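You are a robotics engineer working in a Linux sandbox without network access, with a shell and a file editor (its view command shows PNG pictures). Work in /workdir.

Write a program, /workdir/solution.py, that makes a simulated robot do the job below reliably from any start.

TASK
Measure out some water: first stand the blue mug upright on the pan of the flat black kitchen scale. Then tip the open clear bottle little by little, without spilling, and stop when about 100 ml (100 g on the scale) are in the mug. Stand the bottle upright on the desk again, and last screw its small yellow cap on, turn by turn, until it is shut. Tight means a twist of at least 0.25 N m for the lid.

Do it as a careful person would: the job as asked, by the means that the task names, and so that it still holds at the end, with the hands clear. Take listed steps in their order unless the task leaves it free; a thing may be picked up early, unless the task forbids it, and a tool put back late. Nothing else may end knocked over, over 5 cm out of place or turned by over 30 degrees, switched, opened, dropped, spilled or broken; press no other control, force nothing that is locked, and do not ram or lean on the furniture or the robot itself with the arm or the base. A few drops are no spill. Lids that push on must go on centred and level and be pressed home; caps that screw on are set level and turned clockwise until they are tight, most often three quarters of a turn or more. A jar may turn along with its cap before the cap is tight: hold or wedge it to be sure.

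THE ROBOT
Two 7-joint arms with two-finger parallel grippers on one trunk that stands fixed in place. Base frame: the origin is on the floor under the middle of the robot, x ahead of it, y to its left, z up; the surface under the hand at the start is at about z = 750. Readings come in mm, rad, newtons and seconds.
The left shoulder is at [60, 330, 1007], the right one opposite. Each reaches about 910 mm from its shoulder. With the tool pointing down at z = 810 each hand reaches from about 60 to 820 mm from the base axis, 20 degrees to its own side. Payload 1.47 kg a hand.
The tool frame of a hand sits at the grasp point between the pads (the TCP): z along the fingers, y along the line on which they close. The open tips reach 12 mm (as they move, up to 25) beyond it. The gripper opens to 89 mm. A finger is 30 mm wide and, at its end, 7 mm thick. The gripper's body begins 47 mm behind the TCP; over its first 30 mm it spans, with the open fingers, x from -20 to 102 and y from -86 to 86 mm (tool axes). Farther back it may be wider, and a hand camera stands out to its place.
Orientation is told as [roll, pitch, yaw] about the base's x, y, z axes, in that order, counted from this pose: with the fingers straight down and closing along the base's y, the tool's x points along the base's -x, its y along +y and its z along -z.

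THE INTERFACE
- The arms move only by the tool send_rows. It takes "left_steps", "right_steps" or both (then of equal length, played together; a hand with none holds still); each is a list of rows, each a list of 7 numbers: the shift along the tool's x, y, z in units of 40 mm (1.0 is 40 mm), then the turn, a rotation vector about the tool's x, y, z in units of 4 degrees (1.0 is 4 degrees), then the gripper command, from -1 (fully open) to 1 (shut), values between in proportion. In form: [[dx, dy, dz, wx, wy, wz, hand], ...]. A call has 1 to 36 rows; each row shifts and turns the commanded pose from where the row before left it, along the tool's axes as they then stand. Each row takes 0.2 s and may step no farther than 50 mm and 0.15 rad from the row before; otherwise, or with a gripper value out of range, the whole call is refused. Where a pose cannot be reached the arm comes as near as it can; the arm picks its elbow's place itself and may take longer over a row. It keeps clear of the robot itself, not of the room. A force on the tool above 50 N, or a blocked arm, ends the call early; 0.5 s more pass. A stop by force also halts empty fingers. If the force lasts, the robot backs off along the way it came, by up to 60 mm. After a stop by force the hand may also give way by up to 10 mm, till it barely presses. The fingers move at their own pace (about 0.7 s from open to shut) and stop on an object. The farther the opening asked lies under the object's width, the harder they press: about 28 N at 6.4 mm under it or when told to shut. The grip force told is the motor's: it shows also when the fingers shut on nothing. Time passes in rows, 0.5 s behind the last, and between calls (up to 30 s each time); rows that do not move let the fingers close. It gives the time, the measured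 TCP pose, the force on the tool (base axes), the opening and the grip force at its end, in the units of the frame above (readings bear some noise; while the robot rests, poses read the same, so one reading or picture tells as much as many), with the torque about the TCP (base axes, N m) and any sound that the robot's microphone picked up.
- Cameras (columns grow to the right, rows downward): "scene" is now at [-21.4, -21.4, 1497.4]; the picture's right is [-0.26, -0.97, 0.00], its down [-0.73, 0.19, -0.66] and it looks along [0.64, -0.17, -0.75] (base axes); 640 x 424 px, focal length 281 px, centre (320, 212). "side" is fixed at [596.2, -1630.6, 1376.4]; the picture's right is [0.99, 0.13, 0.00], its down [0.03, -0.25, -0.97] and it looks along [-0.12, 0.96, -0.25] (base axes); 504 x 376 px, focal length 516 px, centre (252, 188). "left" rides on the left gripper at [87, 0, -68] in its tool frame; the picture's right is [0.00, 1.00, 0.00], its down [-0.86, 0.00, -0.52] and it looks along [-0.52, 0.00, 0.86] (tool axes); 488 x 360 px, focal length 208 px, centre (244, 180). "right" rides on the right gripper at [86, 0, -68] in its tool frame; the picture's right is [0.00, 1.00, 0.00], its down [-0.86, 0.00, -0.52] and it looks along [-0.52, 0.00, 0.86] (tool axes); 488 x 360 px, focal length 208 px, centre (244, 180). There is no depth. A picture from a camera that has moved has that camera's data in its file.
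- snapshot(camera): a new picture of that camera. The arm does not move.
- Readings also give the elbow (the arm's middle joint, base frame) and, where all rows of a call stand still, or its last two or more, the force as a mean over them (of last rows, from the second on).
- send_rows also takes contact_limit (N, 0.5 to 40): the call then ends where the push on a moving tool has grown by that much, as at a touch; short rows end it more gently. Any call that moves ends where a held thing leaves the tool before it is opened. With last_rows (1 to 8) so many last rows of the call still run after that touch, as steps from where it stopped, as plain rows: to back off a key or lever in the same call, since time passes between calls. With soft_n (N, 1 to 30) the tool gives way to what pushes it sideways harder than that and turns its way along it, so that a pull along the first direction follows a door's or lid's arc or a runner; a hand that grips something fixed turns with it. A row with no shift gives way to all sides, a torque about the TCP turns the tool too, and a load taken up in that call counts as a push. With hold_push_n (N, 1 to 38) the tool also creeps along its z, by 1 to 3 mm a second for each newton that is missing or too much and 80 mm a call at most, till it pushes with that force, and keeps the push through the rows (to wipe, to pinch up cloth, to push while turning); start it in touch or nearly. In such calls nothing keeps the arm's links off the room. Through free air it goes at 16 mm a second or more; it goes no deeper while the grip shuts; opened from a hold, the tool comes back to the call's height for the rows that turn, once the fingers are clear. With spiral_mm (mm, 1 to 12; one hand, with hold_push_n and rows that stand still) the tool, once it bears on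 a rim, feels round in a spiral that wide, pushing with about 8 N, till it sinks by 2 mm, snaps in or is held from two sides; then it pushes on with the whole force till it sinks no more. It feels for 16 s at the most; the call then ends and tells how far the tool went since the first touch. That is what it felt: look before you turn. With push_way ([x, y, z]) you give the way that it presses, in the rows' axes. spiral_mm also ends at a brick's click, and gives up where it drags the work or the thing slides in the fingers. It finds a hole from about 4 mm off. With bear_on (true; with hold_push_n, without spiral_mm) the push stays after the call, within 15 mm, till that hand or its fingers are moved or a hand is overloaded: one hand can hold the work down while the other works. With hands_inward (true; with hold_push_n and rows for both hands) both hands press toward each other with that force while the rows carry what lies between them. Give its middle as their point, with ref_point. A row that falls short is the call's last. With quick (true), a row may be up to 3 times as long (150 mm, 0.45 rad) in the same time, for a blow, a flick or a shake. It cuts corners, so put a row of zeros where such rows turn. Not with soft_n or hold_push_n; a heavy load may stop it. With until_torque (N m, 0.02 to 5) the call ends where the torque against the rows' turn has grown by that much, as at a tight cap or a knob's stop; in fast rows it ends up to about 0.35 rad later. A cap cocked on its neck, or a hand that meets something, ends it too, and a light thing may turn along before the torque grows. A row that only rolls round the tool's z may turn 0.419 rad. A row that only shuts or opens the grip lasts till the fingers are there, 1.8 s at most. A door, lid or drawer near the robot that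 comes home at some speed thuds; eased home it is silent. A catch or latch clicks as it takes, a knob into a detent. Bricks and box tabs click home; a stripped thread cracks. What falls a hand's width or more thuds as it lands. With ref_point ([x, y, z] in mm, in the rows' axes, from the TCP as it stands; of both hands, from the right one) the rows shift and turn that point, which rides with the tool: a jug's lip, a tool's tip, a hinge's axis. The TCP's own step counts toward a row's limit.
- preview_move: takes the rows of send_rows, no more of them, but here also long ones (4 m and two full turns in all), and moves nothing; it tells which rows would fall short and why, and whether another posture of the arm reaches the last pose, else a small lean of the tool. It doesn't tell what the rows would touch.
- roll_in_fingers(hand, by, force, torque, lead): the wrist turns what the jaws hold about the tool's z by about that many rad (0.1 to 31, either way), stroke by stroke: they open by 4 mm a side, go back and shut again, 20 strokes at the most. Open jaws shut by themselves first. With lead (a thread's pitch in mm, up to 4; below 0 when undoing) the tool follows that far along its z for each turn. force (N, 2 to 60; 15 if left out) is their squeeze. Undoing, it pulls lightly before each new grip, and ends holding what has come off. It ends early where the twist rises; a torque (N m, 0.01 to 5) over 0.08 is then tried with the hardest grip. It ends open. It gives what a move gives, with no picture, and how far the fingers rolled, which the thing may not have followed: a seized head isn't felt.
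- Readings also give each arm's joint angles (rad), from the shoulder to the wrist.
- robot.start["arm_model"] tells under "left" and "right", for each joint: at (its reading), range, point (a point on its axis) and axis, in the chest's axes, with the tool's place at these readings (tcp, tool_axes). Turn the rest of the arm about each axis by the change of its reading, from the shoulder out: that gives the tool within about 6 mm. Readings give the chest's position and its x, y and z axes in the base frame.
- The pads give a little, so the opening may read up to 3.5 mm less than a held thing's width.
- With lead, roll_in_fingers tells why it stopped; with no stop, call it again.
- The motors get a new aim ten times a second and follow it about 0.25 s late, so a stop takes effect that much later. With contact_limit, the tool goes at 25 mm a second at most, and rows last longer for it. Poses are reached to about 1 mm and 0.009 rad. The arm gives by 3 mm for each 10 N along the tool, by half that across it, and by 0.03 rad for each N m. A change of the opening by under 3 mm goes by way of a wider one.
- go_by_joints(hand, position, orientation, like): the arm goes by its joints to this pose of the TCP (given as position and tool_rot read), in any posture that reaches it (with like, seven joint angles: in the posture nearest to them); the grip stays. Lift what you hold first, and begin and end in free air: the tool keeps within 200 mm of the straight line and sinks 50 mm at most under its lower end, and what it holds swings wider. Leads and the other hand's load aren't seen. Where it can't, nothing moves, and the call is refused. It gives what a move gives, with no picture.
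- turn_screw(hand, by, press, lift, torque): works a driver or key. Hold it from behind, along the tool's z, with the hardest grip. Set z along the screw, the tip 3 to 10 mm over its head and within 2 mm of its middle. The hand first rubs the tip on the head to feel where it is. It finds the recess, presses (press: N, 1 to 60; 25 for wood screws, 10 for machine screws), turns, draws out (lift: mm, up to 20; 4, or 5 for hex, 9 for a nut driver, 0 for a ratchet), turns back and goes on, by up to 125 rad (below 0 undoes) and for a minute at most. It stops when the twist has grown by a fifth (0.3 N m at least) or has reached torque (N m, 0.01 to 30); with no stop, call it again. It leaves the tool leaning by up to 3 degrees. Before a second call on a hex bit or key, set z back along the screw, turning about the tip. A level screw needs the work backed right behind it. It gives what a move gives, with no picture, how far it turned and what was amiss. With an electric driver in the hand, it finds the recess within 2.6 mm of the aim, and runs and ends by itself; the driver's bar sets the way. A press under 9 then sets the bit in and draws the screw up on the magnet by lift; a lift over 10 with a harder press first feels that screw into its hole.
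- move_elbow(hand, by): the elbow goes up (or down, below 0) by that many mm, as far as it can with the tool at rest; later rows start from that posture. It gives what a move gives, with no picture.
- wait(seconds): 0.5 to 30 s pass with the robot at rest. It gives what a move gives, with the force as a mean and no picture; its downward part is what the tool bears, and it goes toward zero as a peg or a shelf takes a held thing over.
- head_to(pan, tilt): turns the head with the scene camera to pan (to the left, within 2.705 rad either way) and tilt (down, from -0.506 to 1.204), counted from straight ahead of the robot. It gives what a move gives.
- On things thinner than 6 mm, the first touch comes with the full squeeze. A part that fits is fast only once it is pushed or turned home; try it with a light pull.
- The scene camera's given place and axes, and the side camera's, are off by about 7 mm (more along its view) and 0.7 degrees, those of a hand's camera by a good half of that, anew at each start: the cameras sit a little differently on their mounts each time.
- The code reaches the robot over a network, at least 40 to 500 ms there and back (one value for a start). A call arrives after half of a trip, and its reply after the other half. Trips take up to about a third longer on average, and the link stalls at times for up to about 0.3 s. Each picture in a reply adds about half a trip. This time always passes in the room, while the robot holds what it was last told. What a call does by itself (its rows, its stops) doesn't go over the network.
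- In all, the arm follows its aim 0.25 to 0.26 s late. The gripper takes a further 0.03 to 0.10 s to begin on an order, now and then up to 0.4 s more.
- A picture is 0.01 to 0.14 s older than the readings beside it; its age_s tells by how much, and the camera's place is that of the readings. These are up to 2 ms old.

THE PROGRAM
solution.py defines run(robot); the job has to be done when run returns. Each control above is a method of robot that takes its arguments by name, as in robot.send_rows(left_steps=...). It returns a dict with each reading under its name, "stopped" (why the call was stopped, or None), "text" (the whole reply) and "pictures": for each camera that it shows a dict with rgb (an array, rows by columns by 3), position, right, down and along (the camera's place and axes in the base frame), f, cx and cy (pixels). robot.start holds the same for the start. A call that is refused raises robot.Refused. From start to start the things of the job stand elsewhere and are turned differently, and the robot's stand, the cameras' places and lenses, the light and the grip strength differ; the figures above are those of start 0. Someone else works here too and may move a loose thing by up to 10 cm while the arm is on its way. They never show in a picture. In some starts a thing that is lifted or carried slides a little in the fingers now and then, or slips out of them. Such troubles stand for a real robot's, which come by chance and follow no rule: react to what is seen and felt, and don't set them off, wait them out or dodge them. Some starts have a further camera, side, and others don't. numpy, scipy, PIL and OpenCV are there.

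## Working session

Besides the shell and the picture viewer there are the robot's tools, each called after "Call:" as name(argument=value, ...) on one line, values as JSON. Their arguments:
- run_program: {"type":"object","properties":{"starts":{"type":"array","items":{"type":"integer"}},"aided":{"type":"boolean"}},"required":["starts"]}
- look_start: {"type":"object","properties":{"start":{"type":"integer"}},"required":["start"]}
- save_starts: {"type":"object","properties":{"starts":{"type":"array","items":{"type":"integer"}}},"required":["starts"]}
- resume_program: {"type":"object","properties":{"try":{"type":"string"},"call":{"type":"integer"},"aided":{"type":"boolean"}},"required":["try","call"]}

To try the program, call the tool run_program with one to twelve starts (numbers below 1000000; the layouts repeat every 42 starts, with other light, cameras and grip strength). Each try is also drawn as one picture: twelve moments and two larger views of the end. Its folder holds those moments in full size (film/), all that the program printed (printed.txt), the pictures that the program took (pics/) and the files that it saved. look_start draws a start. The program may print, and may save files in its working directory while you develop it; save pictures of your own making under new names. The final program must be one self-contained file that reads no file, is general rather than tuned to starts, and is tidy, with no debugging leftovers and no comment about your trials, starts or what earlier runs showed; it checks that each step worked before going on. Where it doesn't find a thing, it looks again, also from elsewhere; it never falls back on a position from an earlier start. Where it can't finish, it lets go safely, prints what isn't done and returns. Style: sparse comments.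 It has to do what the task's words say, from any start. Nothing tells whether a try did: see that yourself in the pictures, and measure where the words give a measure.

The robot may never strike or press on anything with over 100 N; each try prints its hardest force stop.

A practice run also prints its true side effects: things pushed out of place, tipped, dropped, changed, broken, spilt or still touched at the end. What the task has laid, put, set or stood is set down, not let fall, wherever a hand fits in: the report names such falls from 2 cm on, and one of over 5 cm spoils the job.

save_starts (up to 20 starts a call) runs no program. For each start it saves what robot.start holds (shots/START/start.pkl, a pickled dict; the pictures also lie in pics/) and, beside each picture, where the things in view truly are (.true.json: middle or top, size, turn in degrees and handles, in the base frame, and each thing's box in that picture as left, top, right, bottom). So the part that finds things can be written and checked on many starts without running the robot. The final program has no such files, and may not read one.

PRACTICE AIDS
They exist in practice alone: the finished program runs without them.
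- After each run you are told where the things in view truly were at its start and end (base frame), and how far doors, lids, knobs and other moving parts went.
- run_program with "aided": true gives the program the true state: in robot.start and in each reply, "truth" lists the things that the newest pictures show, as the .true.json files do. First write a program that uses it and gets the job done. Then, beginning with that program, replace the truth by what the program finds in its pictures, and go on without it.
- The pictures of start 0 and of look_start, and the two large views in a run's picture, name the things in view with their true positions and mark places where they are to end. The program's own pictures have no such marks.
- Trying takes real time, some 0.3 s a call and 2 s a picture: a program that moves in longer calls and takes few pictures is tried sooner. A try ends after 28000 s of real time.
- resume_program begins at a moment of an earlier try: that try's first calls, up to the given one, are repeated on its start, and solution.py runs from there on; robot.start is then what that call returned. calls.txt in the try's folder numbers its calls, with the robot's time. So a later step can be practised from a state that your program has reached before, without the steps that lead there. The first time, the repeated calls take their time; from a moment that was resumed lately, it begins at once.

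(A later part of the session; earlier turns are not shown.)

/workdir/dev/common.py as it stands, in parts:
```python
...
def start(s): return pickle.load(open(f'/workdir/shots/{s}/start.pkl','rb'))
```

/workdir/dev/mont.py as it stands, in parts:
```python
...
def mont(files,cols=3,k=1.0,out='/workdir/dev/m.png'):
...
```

View /workdir/dev/m.png

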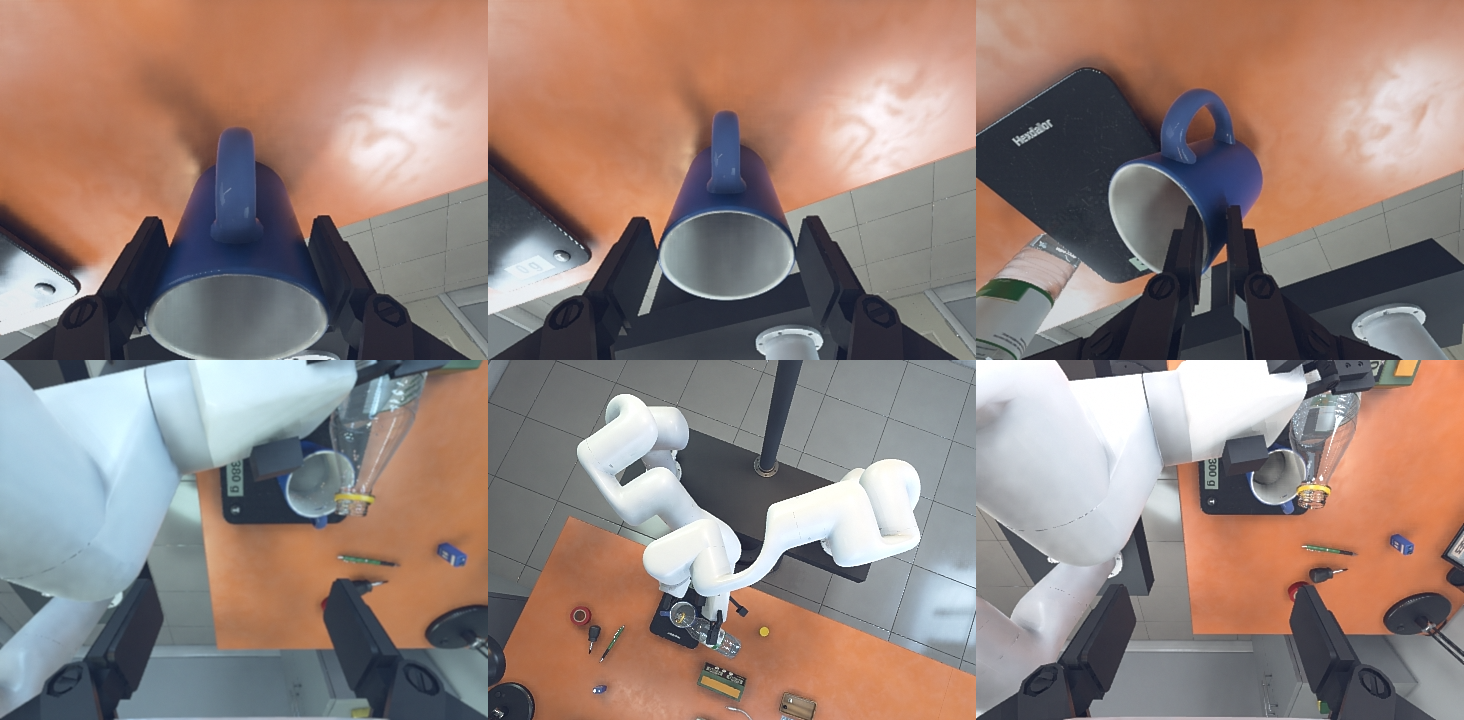

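```bash
cd /workdir; ls; ls dev runs; cat dev/aided.py
```

```text
dev
pics
runs
shots
solution.py
start0
dev:
a1.py
a2.py
a3.py
a4.py
aided.py
ba0.py
common.py
m.png
m2.png
mont.py
p1.py
proto_base.py

runs:
004_start0
005_start0
006_start0
007_start0
008_start0
009_start0
010_start0
011_start0
012_start1
012_start2
012_start3
012_start32
012_start33
012_start8
import numpy as np, pickle, time
from collections import namedtuple
from scipy.spatial.transform import Rotation as Rot
np.set_printoptions(suppress=True,linewidth=200)
DOWN=np.diag([-1.,1,-1])
Pose=namedtuple('Pose','x y z heading lean tip',defaults=(0,0))
def orient(h,l=0,t=0): return Rot.from_euler('ZXY',[h,t,-l],degrees=True).as_matrix()@DOWN
def U(a): return np.array([np.cos(np.radians(a)),np.sin(np.radians(a))])
def az(v): return np.degrees(np.arctan2(v[1],v[0]))
SH={'left':np.array([60,330.]),'right':np.array([60,-330.])}
L,R='left','right'
class B:
    def __init__(s,robot):
        s.robot=robot; s.r=robot.start; s.log=[]; s.T={}; s.g={L:-1,R:-1}; s.a={L:(0,0,0),R:(0,0,0)}; s.tr(s.r)
        for c in (L,R): s.log.append((c,'survey',s.r['pictures'][c],dict(s.T),{k:v for k,v in s.r.items() if k!='pictures'}))
    def tr(s,r):
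        for t in r.get('truth',[]):
            o=s.T.get(t['name'])
            if t['name'] in ('mug','lid','water bottle','kitchen scale') and (o is None or np.abs(np.subtract(o['centre'],t['centre'])).max()>1):
                h=L if t['name']=='lid' else R
                p,Rm=s.pose(h)
                print('   TRUE',t['name'],t['centre'],t['yaw'],t['tilt'],'in tool',np.round(Rm.T@(t['centre']-p)))
            s.T[t['name']]=t
    def pose(s,h): return np.array(s.r[h+'_position'],float), Rot.from_euler('xyz',s.r[h+'_tool_rot']).as_matrix()@DOWN
    def show(s,h,tag=''):
        r=s.r
        print(tag,h[0],r['clock'],r[h+'_position'],'F',r.get(h+'_mean force',r[h+'_ft_force']),'o',r[h+'_opening'],r[h+'_gripper_force'],'q',np.round(r[h+'_joint angles'],2),*[l[:150] for l in r['text'].split('\n') if not l.startswith(('left_','right_','left joints','right joints','chest','head','clock'))])
    def go(s,h,*poses,step=30,turn=7,still=0,**kw):
        p0,Ra=s.pose(h); cur=np.r_[p0,s.a[h]]; rows=[]
        for q in poses:
            q=np.array(q,float); n=int(max(1,np.ceil(np.linalg.norm((q-cur)[:3])/step),np.ceil(np.abs((q-cur)[3:]).sum()/turn)))
            for w in np.linspace(cur,q,n+1)[1:]:
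                Rb=orient(*w[3:]); rows.append([*(Ra.T@(w[:3]-p0)/40),*(Rot.from_matrix(Ra.T@Rb).as_rotvec(degrees=True)/4),s.g[h]]); p0,Ra=w[:3],Rb
            cur=q
        s.a[h]=cur[3:]
        rows+=[[0]*6+[s.g[h]]]*still
        for i in range(0,len(rows),36):
            s.rows(h,rows[i:i+36],'',**kw)
            if s.r['stopped']: break
        e=np.linalg.norm(s.pose(h)[0]-p0)
        if not kw and (s.r['stopped'] or e>8):
            print('PROBLEM',e,s.r['text'])
            for c in (L,R,'scene'): s.snap(c,'problem')
            raise StopIteration
    def rows(s,h,rows,tag='',**kw):
        s.r=s.robot.send_rows(**{h+'_steps':[[float(x) for x in r] for r in rows]},**kw); s.show(h,tag)
    def grip(s,h,g):
        s.g[h]=g; s.rows(h,[[0]*6+[g]]*2,'grip')
    def snap(s,c,tag=''):
        r=s.robot.snapshot(camera=c); s.tr(r)
        s.log.append((c,tag,r['pictures'][c],dict(s.T),{k:v for k,v in s.r.items() if k!='pictures'}))
    def wait(s,h,t):
        s.r=s.robot.wait(seconds=t); s.show(h,'wait')
    def xy(s,n): return np.array(s.T[n]['centre'][:2])
def run(robot):
    b=B(robot)
    try: job(b)
    except StopIteration: pass
    finally: pickle.dump(b.log,open('log.pkl','wb')); print('\n'*3000)
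PZ=np.arange(0,214.); PR=np.interp(PZ,[0,130,140,190,194,195,203,204,213],[32,32,30,13,13,16.5,16.5,14,14])
def job(b):
    T=b.T
    b.go(L,Pose(380,340,1130,20))
    for P in (Pose(470,-120,1030,-20,-5),Pose(500,-130,1100,-100,-25),Pose(480,-100,1030,-190,-30),Pose(480,-120,1060,-280,-10)):
        b.go(R,P); b.snap(R,'survey')
    for k in range(3):
        m=b.xy('mug'); hy=T['mug']['yaw']; pan=np.array(T['kitchen scale pan']['top'][:2]); bo=b.xy('water bottle')
        best=[]
        for k in range(-4,3):
            for fin in range(-140,11,10):
                h0,h1=hy+180*k,fin+180*k
                q=max(abs(h0+180-az(m-SH[R])),abs(h1+180-az(pan-SH[R])))
                gap=np.linalg.norm(pan-100*U(h1)-bo)
                best.append((5*max(0,q-140)+0.3*abs(h1-h0)+5*max(0,70-gap),h0,h1))
        _,h0,h1=min(best)
        b.go(R,Pose(*(m+60*U(h0)),1020,h0)); b.snap(R,'mug')
        if np.linalg.norm(b.xy('mug')-m)>3: continue
        b.go(R,Pose(*(m+40*U(h0)),920,h0)); b.snap(R,'mug')
        if np.linalg.norm(b.xy('mug')-m)>3: continue
        b.go(R,Pose(*m,875,h0)); b.snap(R,'mug')
        if np.linalg.norm(b.xy('mug')-m)<3: break
    b.go(R,Pose(*m,824,h0),contact_limit=6); b.grip(R,1); b.snap(R,'mugheld')
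    b.go(R,Pose(*m,864,h0),step=10,still=4); b.snap(R,'mugheld')
    b.go(R,Pose(*pan,864,h1),step=15,still=4); b.snap(R,'mugheld')
    pan=np.array(T['kitchen scale pan']['top'][:2])
    b.go(R,Pose(*pan,864,h1),Pose(*pan,836,h1),step=3,contact_limit=5); b.snap(R,'mugheld')
    b.grip(R,-1); b.go(R,Pose(*pan,920,h1),step=15); b.snap(R,'mugon')
    b.go(R,Pose(*pan,1020,h1)); b.snap(R,'mugon')
    b.go(R,Pose(360,-220,1050,-20))
    bo=b.xy('water bottle')
    for P in (Pose(470,150,1030,10,-5),Pose(520,200,1100,90,-25),Pose(490,170,1030,180,-30),Pose(490,170,1060,270,-10)):
        b.go(L,P); b.snap(L,'survey')
    for k in range(3):
        for h in (90,270):
            bo=b.xy('water bottle'); b.go(L,Pose(*(bo+55*U(h)),1015,h)); b.snap(L,'ring')
        bo=b.xy('water bottle'); m=b.xy('mug')
        b.go(L,Pose(max(bo[0]+20,420),bo[1]+130,1080,270,10)); b.snap(L,'watch')
        hb=np.clip((430-bo[0])*0.33,0,50)
        b.go(R,Pose(400,-100,1070,-20,68),Pose(*(bo-110*U(hb)),1070,hb,68)); b.snap(L,'watch')
        ok=np.linalg.norm(b.xy('water bottle')-bo)<3
        for d,z in ((100,940),(70,872)):
            if ok:
                b.go(R,Pose(*(bo-d*U(hb)),z,hb,68)); b.snap(L,'watch'); b.snap(R,'approach'); ok=np.linalg.norm(b.xy('water bottle')-bo)<3
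        if ok: break
        b.go(R,Pose(*(bo-110*U(hb)),1070,hb,68),Pose(400,-200,1070,-20,68))
    b.go(R,Pose(*bo,850,hb,68),contact_limit=4); b.grip(R,1); b.snap(R,'bheld'); b.snap(L,'watch')
    p,Rg=b.pose(R); mouth=Rg.T@(np.r_[b.xy('water bottle'),963]-p)
    b.go(R,Pose(*bo,890,hb,68),step=8); b.wait(R,4); b.snap(R,'bheld'); b.snap(L,'watchheld')
    hp=az(m-SH[R])-40; d=U(hp-90)
    def pour(t):
        c,s=np.cos(np.radians(t)),np.sin(np.radians(t))
        back=np.interp(t,[0,50],[135,12])
        x=-back-(213-PZ)*s+PR*c; z=-(213-PZ)*c-PR*s
        gap=np.maximum(abs(x)-39,0); need=np.where(gap<14,863+np.sqrt(np.maximum(196-gap**2,0)),np.interp(t,[0,20],[790,812]))
        return Pose(*(np.r_[m-d*back,(need-z).max()]-orient(hp,68,t)@mouth),hp,68,t)
    b.go(L,Pose(450,200,1100,270))
    b.go(R,pour(0),step=12); b.snap(R,'bheld')
    b.go(R,*[pour(t) for t in range(5,56,5)],step=14,turn=3); b.snap(R,'bheld')
    lcd=b.xy('kitchen scale')-[86,0]
    b.go(L,Pose(lcd[0]+10,lcd[1],1090,270),Pose(lcd[0]+10,lcd[1],1000,270)); b.snap(L,'pour')
    for t in [65,72,78,81,83,84,85,86,87,88,88.7,89.3]:
        b.go(R,pour(t),turn=1.5,still=8 if t>83 else 0); b.snap(L,'pour')
    b.go(R,pour(80),pour(65),turn=3); b.snap(L,'pour'); b.snap(R,'bheld')
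    cap=b.xy('lid')
    b.go(L,Pose(lcd[0]+10,lcd[1],1100,270),Pose(450,220,1100,270))
    spot=b.xy('kitchen scale')+[-85,138]; hs=np.clip((430-spot[0])*0.33,0,50)
    b.go(R,*[pour(t) for t in range(60,-1,-5)],Pose(*spot,890,hs,68),step=14,turn=5); b.snap(R,'bheld')
    b.go(R,Pose(*spot,840,hs,68),contact_limit=4); b.snap(R,'bheld')
    b.grip(R,-0.7); b.grip(R,1); b.snap(R,'bheld')
    hc=az(spot-cap)%360-20
    for k in range(3):
        cap=b.xy('lid'); ok=True; b.g[L]=-0.2
        for z in (1020,880,800):
            if ok: b.go(L,Pose(*cap,z,hc)); b.snap(L,'cap'); ok=np.linalg.norm(b.xy('lid')-cap)<3
        if ok: break
    b.go(L,Pose(*cap,777.5,hc),contact_limit=4); b.grip(L,1); b.snap(L,'capheld')
    b.go(L,Pose(*cap,800,hc),step=10); b.snap(L,'capheld')
    b.go(L,Pose(*cap,1030,hc)); b.snap(L,'capheld')
    bo=b.xy('water bottle')
    b.go(L,Pose(*(bo+55*U(180)),1020,180)); b.snap(L,'neck')
    b.go(L,Pose(*bo,1000,180)); b.snap(L,'capheld')
    b.go(L,Pose(*bo,975,180),step=2,contact_limit=4); b.snap(L,'capon')
    b.r=b.robot.roll_in_fingers(hand=L,by=12.0,force=15,torque=0.4,lead=3.0); b.show(L); b.snap(L,'capon')
    b.g[L]=-1; b.go(L,Pose(*bo,1060,180)); b.grip(R,-1); b.go(R,Pose(*(bo-80*U(hs)),880,hs,68)); b.snap(L,'end')
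```

```bash
cd /workdir; cat dev/common.py dev/mont.py dev/ba0.py; nproc; free -g; python -c "import cv2, scipy, numpy, PIL; print(cv2.__version__, scipy.__version__, numpy.__version__, PIL.__version__)"
```

```text
import json,pickle,glob,os,numpy as np
def truth(s):
    T={}
    for f in glob.glob(f'/workdir/shots/{s}/pics/*.true.json'):
        for t in json.load(open(f))['things']: T[t['name']]=t
    return T
def start(s): return pickle.load(open(f'/workdir/shots/{s}/start.pkl','rb'))
import sys,numpy as np
from PIL import Image,ImageDraw
def mont(files,cols=3,k=1.0,out='/workdir/dev/m.png'):
    ims=[]
    for f in files:
        im=Image.open(f).convert('RGB') if isinstance(f,str) else Image.fromarray(f).convert('RGB')
        im=im.resize((int(im.width*k),int(im.height*k)),Image.BICUBIC)
        if isinstance(f,str): ImageDraw.Draw(im).text((3,3),f.split('/')[-1],fill=(255,0,255))
        ims.append(im)
    w=max(i.width for i in ims);h=max(i.height for i in ims)
    M=Image.new('RGB',(w*min(cols,len(ims)),h*((len(ims)+cols-1)//cols)))
    for i,im in enumerate(ims): M.paste(im,(w*(i%cols),h*(i//cols)))
    M.save(out)
if __name__=='__main__': mont(sys.argv[3:],int(sys.argv[1]),float(sys.argv[2]))
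import pickle,numpy as np,cv2,time,itertools,sys
from scipy.spatial.transform import Rotation as Rot
from scipy.optimize import least_squares
R0=np.diag([-1.,1,-1])
log=pickle.load(open('../runs/004_start0/log.pkl','rb'))
for h in ('right','left'):
    V=[]
    for c,r,st in log[:12]:
        if c!=h: continue
        p=r['pictures'][c]
        Rt=Rot.from_euler('xyz',st[h+'_tool_rot']).as_matrix()@R0; t=np.array(st[h+'_position'])
        Rc=np.array([p['right'],p['down'],p['along']]).T
        print(np.round(Rt.T@(p['position']-t),2),np.round(Rot.from_matrix(Rt.T@Rc).as_rotvec(),4),p['age_s'])
        V.append((p['position'],Rc,p['rgb'],p['f']))
    sift=cv2.SIFT_create(contrastThreshold=0.02)
    mask=np.full((360,488),255,np.uint8); mask[205:,:190]=0; mask[205:,300:]=0; mask[315:]=0
    t0=time.time()
    F=[sift.detectAndCompute(cv2.cvtColor(v[2],cv2.COLOR_RGB2GRAY),mask) for v in V]
    M=[]
    for i,j in itertools.combinations(range(len(V)),2):
        m=cv2.BFMatcher().knnMatch(F[i][1],F[j][1],k=2)
        m=[a for a,b in m if a.distance<0.75*b.distance]
        M+=[(i,j,*F[i][0][a.queryIdx].pt,*F[j][0][a.trainIdx].pt) for a in m]
    M=np.array(M); print(len(M),time.time()-t0)
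    P=np.array([v[0] for v in V]);RR=np.array([v[1] for v in V])
    def res(x,M):
        x=np.r_[x,np.zeros(10-len(x))]
        dR=Rot.from_rotvec(x[3:6]*0.01).as_matrix()
        out=[]
        for k,c in ((0,2),(1,4)):
            I=M[:,k].astype(int); uv=(M[:,c:c+2]+0.25-[244,180]-x[8:10])/(V[0][3]+x[6]); uv=uv*(1+x[7]*0.01*(uv**2).sum(1))[:,None]
            d=np.c_[uv,np.ones(len(M))]; d/=np.linalg.norm(d,axis=1)[:,None]
            out+=[P[I]+RR[I]@x[:3],np.einsum('nij,nj->ni',RR[I],d@dR.T)]
        p1,d1,p2,d2=out; b=p2-p1
        e=(np.cross(d1,d2)*b).sum(1)
        return 207*e/np.sqrt((np.cross(b,d1)**2).sum(1)+(np.cross(b,d2)**2).sum(1))
    for n in (6,8,10):
        x=np.zeros(n)
        for th in (6,2,1):
            m=M[abs(res(x,M))<th]
            s=least_squares(res,x,args=(m,),loss='cauchy',f_scale=th/4); x=s.x
        r=res(x,m); sd=np.sqrt(np.diag(np.linalg.inv(s.jac.T@s.jac)))*r.std()
        print(len(m),'rms',r.std().round(3),np.round(x,2),np.round(sd,2))
2
               total        used        free      shared  buff/cache   available
Mem:               3           0           3           0           0           3
Swap:              0           0           0
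4.12.0 1.16.1 2.3.5 12.3.0
```

```bash
cd /workdir/dev; python - <<'E'
import pickle
from mont import mont
log=pickle.load(open('../runs/012_start1/log.pkl','rb'))
for i,e in enumerate(log): print(i,e[0],e[1],e[4].get(e[0]+'_position'),end=' | ')
mont([e[2]['rgb'] for e in log[:20]],4,1.0)
mont([e[2]['rgb'] for e in log[20:36]],4,1.0,'/workdir/dev/m2.png')
E
```

```text
0 left survey [374.7, 113.9, 1182.6] | 1 right survey [338.6, -196.6, 1120.0] | 2 right survey [469.2, -119.6, 1029.7] | 3 right survey [502.5, -130.3, 1101.9] | 4 right survey [480.3, -100.7, 1029.2] | 5 right survey [479.4, -120.1, 1060.6] | 6 right mug [580.2, -386.6, 1019.6] | 7 right mug [585.0, -368.2, 919.6] | 8 right mug [584.3, -329.0, 876.2] | 9 right mugheld [588.9, -326.3, 823.6] | 10 right mugheld [586.9, -329.7, 863.2] | 11 right mugheld [547.3, -118.7, 866.7] | 12 right mugheld [547.4, -119.8, 841.8] | 13 right mugon [550.5, -120.2, 920.6] | 14 right mugon [548.0, -119.6, 1018.1] | 15 left survey [470.8, 146.2, 1029.1] | 16 left survey [519.7, 204.8, 1100.9] | 17 left survey [489.7, 169.3, 1029.8] | 18 left survey [490.1, 169.0, 1059.9] | 19 left ring [588.3, 93.2, 1014.6] | 20 left ring [587.9, -16.6, 1015.2] | 21 left watch [605.4, 166.6, 1081.2] | 22 left watch [605.7, 167.0, 1081.0] | 23 left watch [605.6, 166.9, 1081.1] | 24 right approach [489.6, 38.1, 939.3] | 25 left watch [604.5, 167.2, 1080.4] | 26 right approach [518.1, 38.0, 870.0] | 27 right bheld [584.5, 39.7, 850.4] | 28 left watch [604.7, 167.1, 1080.6] | 29 right bheld [590.6, 37.3, 890.6] | 30 left watchheld [604.7, 167.1, 1080.6] | 31 right bheld [577.9, 10.5, 889.8] | 32 right bheld [571.2, -20.5, 896.5] | 33 left pour [456.8, -120.2, 999.0] | 34 left pour [456.8, -120.2, 999.0] | 35 left pour [456.9, -120.2, 999.0] |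 36 left pour [456.8, -120.2, 999.0] | 37 left pour [456.8, -120.2, 999.0] | 38 left pour [456.8, -120.2, 999.0] | 39 left pour [456.8, -120.2, 999.0] | 40 left pour [456.8, -120.2, 999.0] | 41 left pour [456.8, -120.2, 999.0] | 42 left pour [456.8, -120.2, 999.0] | 43 left pour [456.8, -120.2, 999.0] | 44 left pour [456.8, -120.2, 999.0] | 45 left pour [456.8, -120.2, 999.0] | 46 left pour [456.8, -120.2, 999.0] | 47 right bheld [573.5, -9.9, 882.6] | 48 right bheld [444.6, 19.8, 890.8] | 49 right bheld [443.0, 18.0, 850.4] | 50 right bheld [442.8, 17.5, 849.8] | 51 left cap [500.6, 149.7, 1019.5] | 52 left cap [499.5, 152.2, 884.5] | 53 left cap [501.5, 148.2, 797.2] | 54 left capheld [499.8, 149.0, 776.5] | 55 left capheld [500.4, 151.6, 799.8] | 56 left capheld [499.6, 149.2, 1026.7] | 57 left neck [393.0, 16.6, 1022.5] | 58 left capheld [447.3, 19.2, 993.7] | 59 left capon [447.6, 16.1, 982.7] | 60 left capon [447.8, 15.9, 979.7] | 
```

View /workdir/dev/m.png

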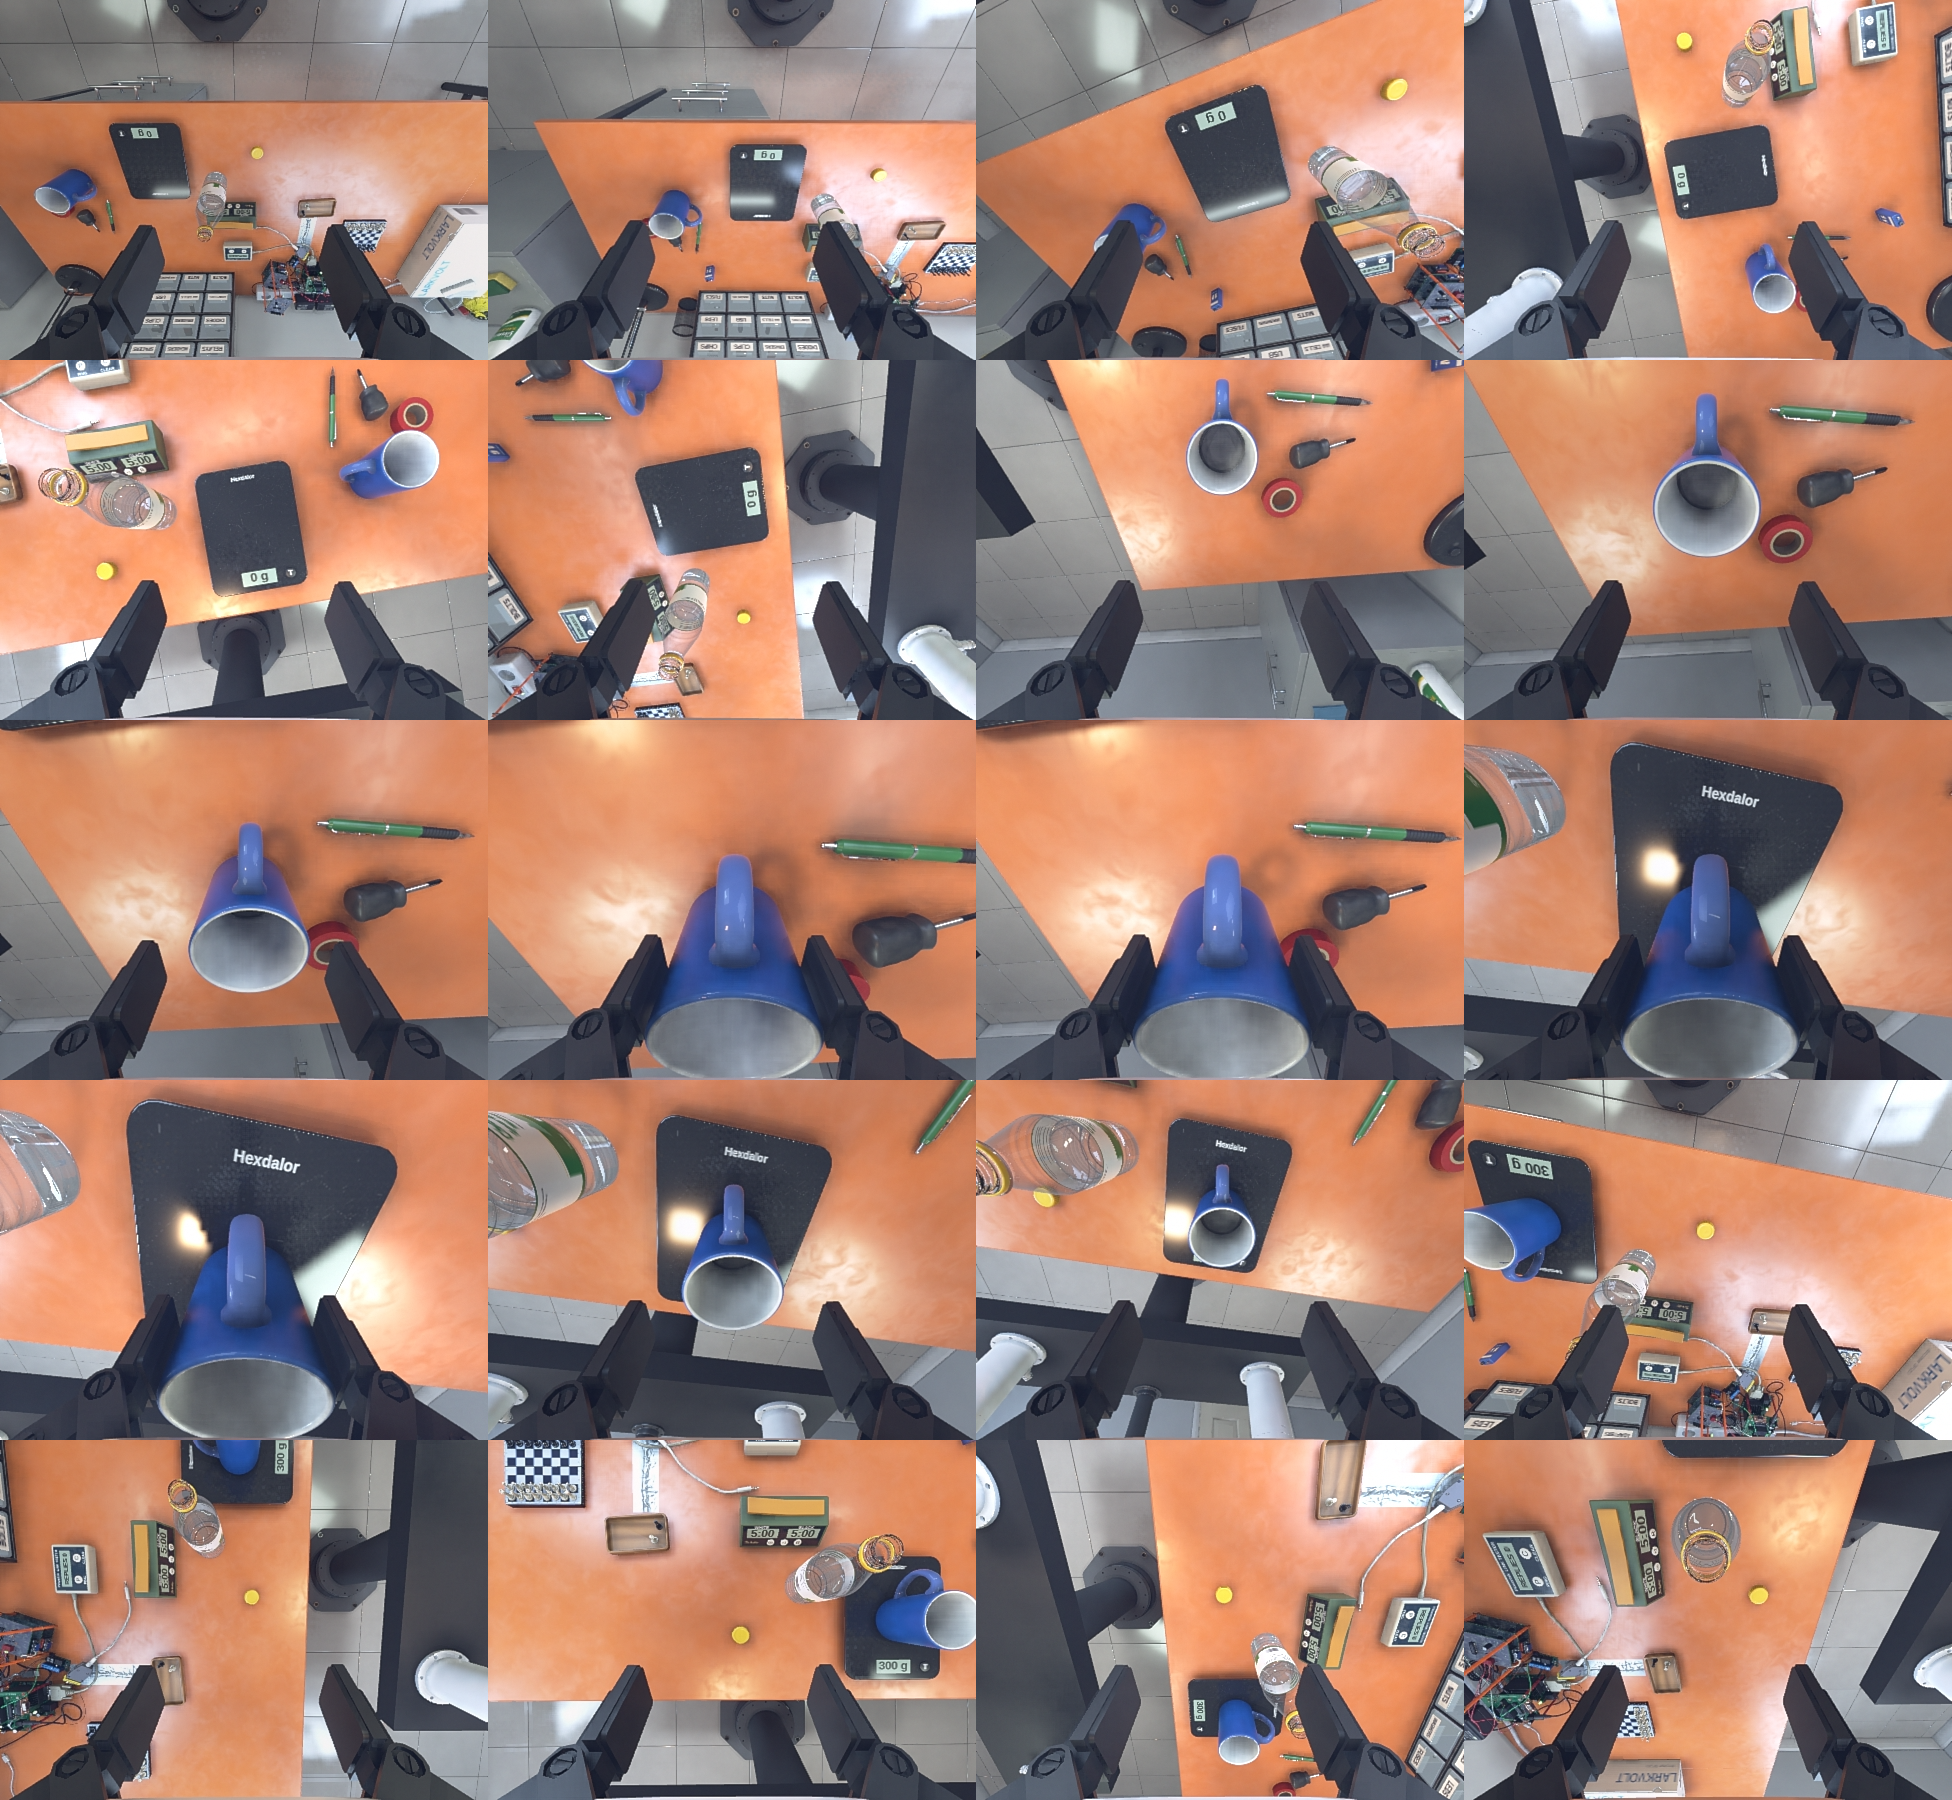

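View /workdir/dev/m2.png

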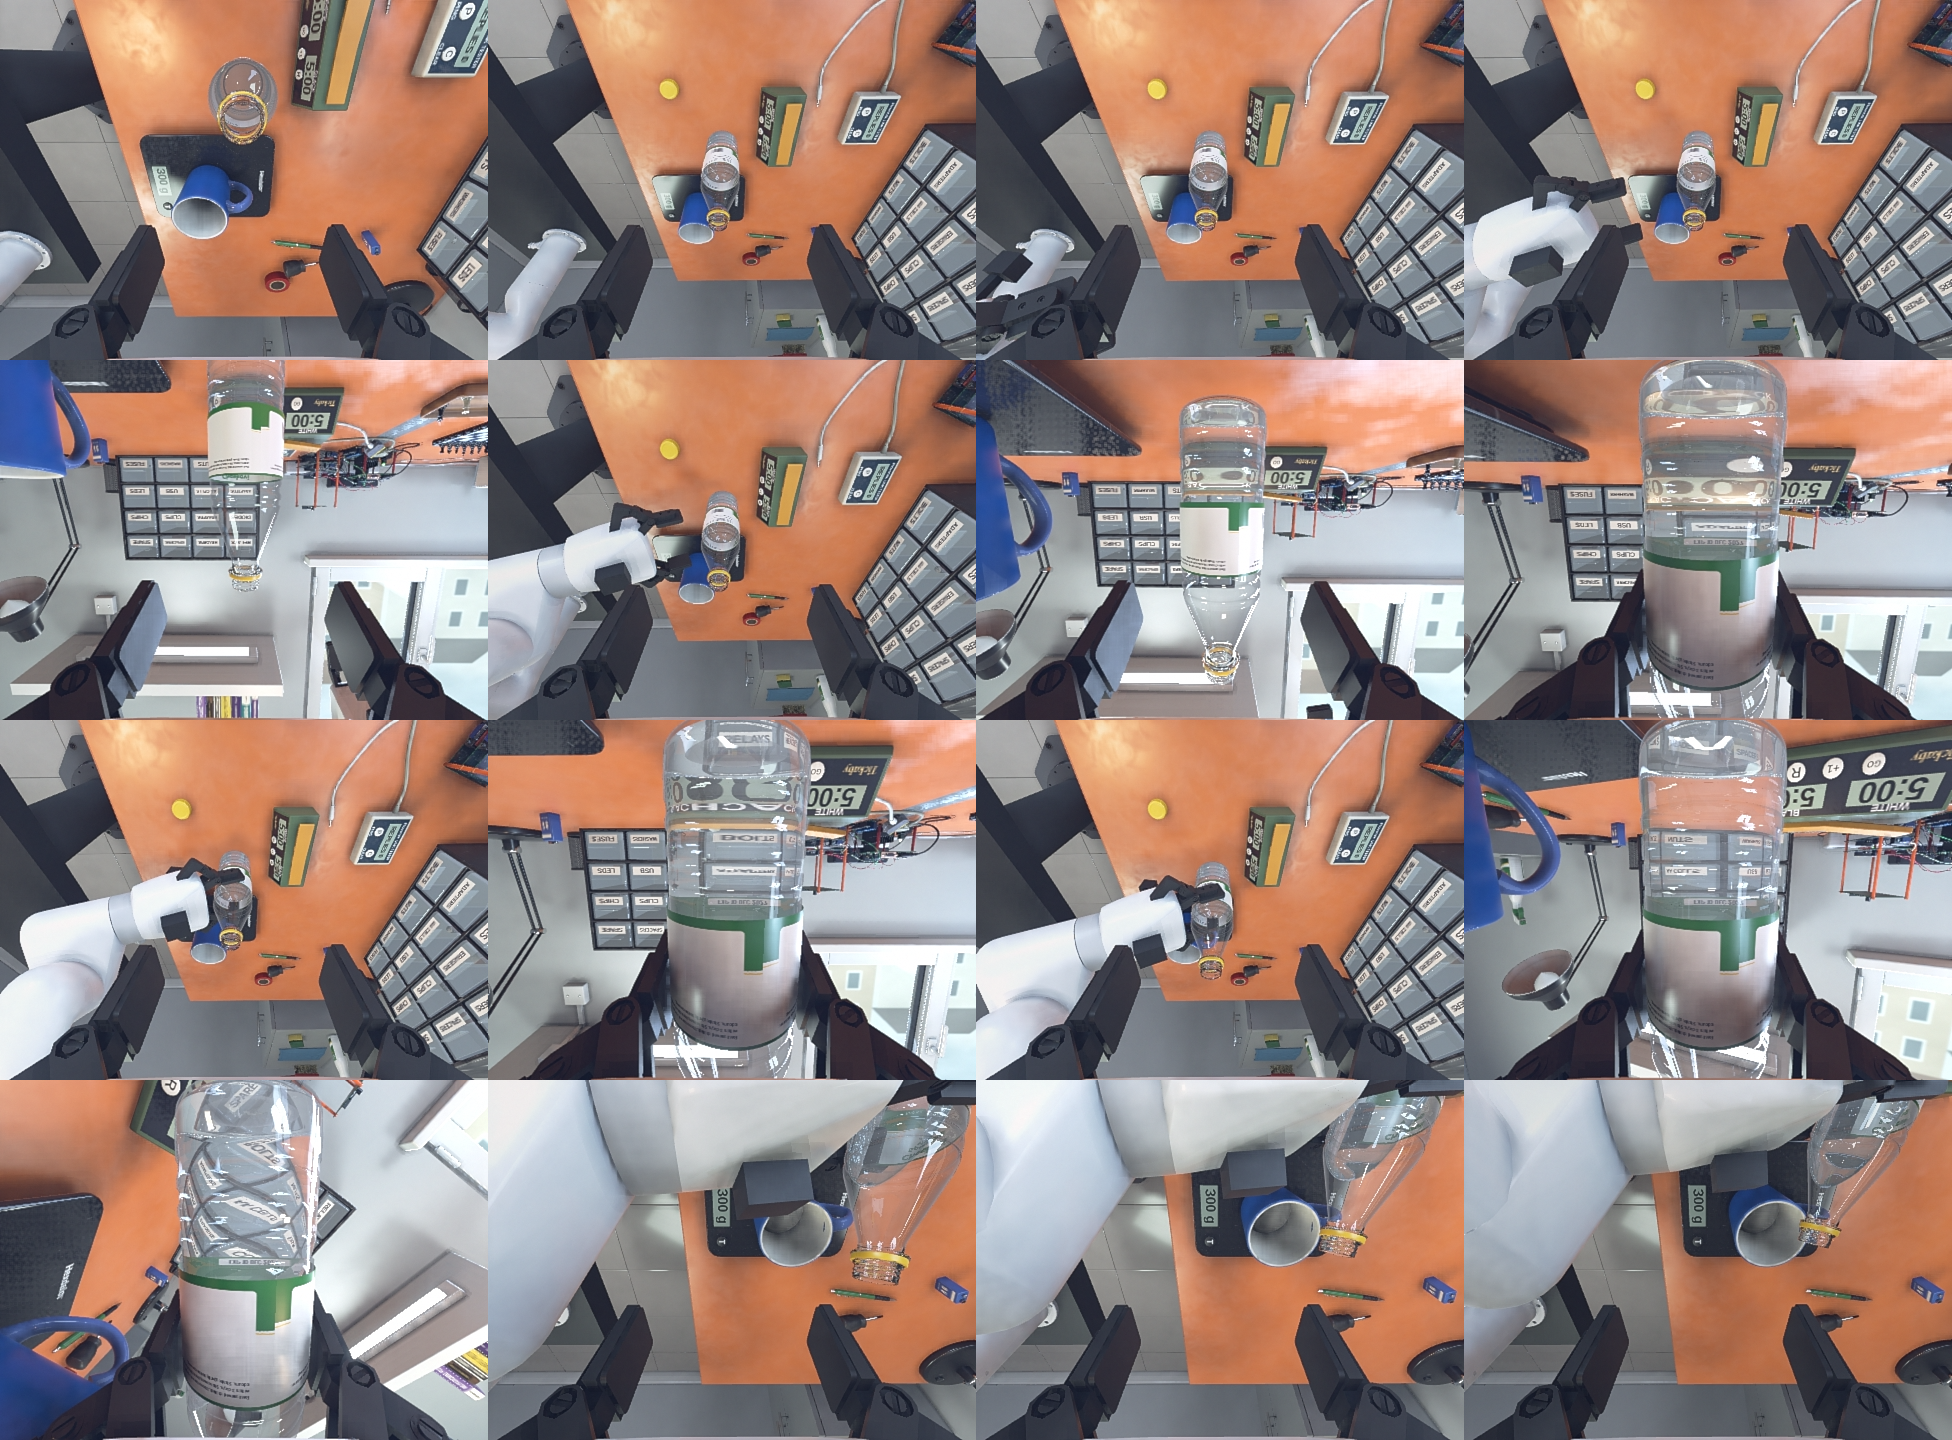

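```bash
cd /workdir/dev; python - <<'E'
import pickle
from mont import mont
from common import *
log=pickle.load(open('../runs/012_start1/log.pkl','rb'))
mont([e[2]['rgb'] for e in log[45:61]],4,1.0)
mont([start(s)['pictures']['left']['rgb'][60:260,40:400] for s in range(42)],6,0.9,'/workdir/dev/m2.png')
E
```

```text
(no output)
```

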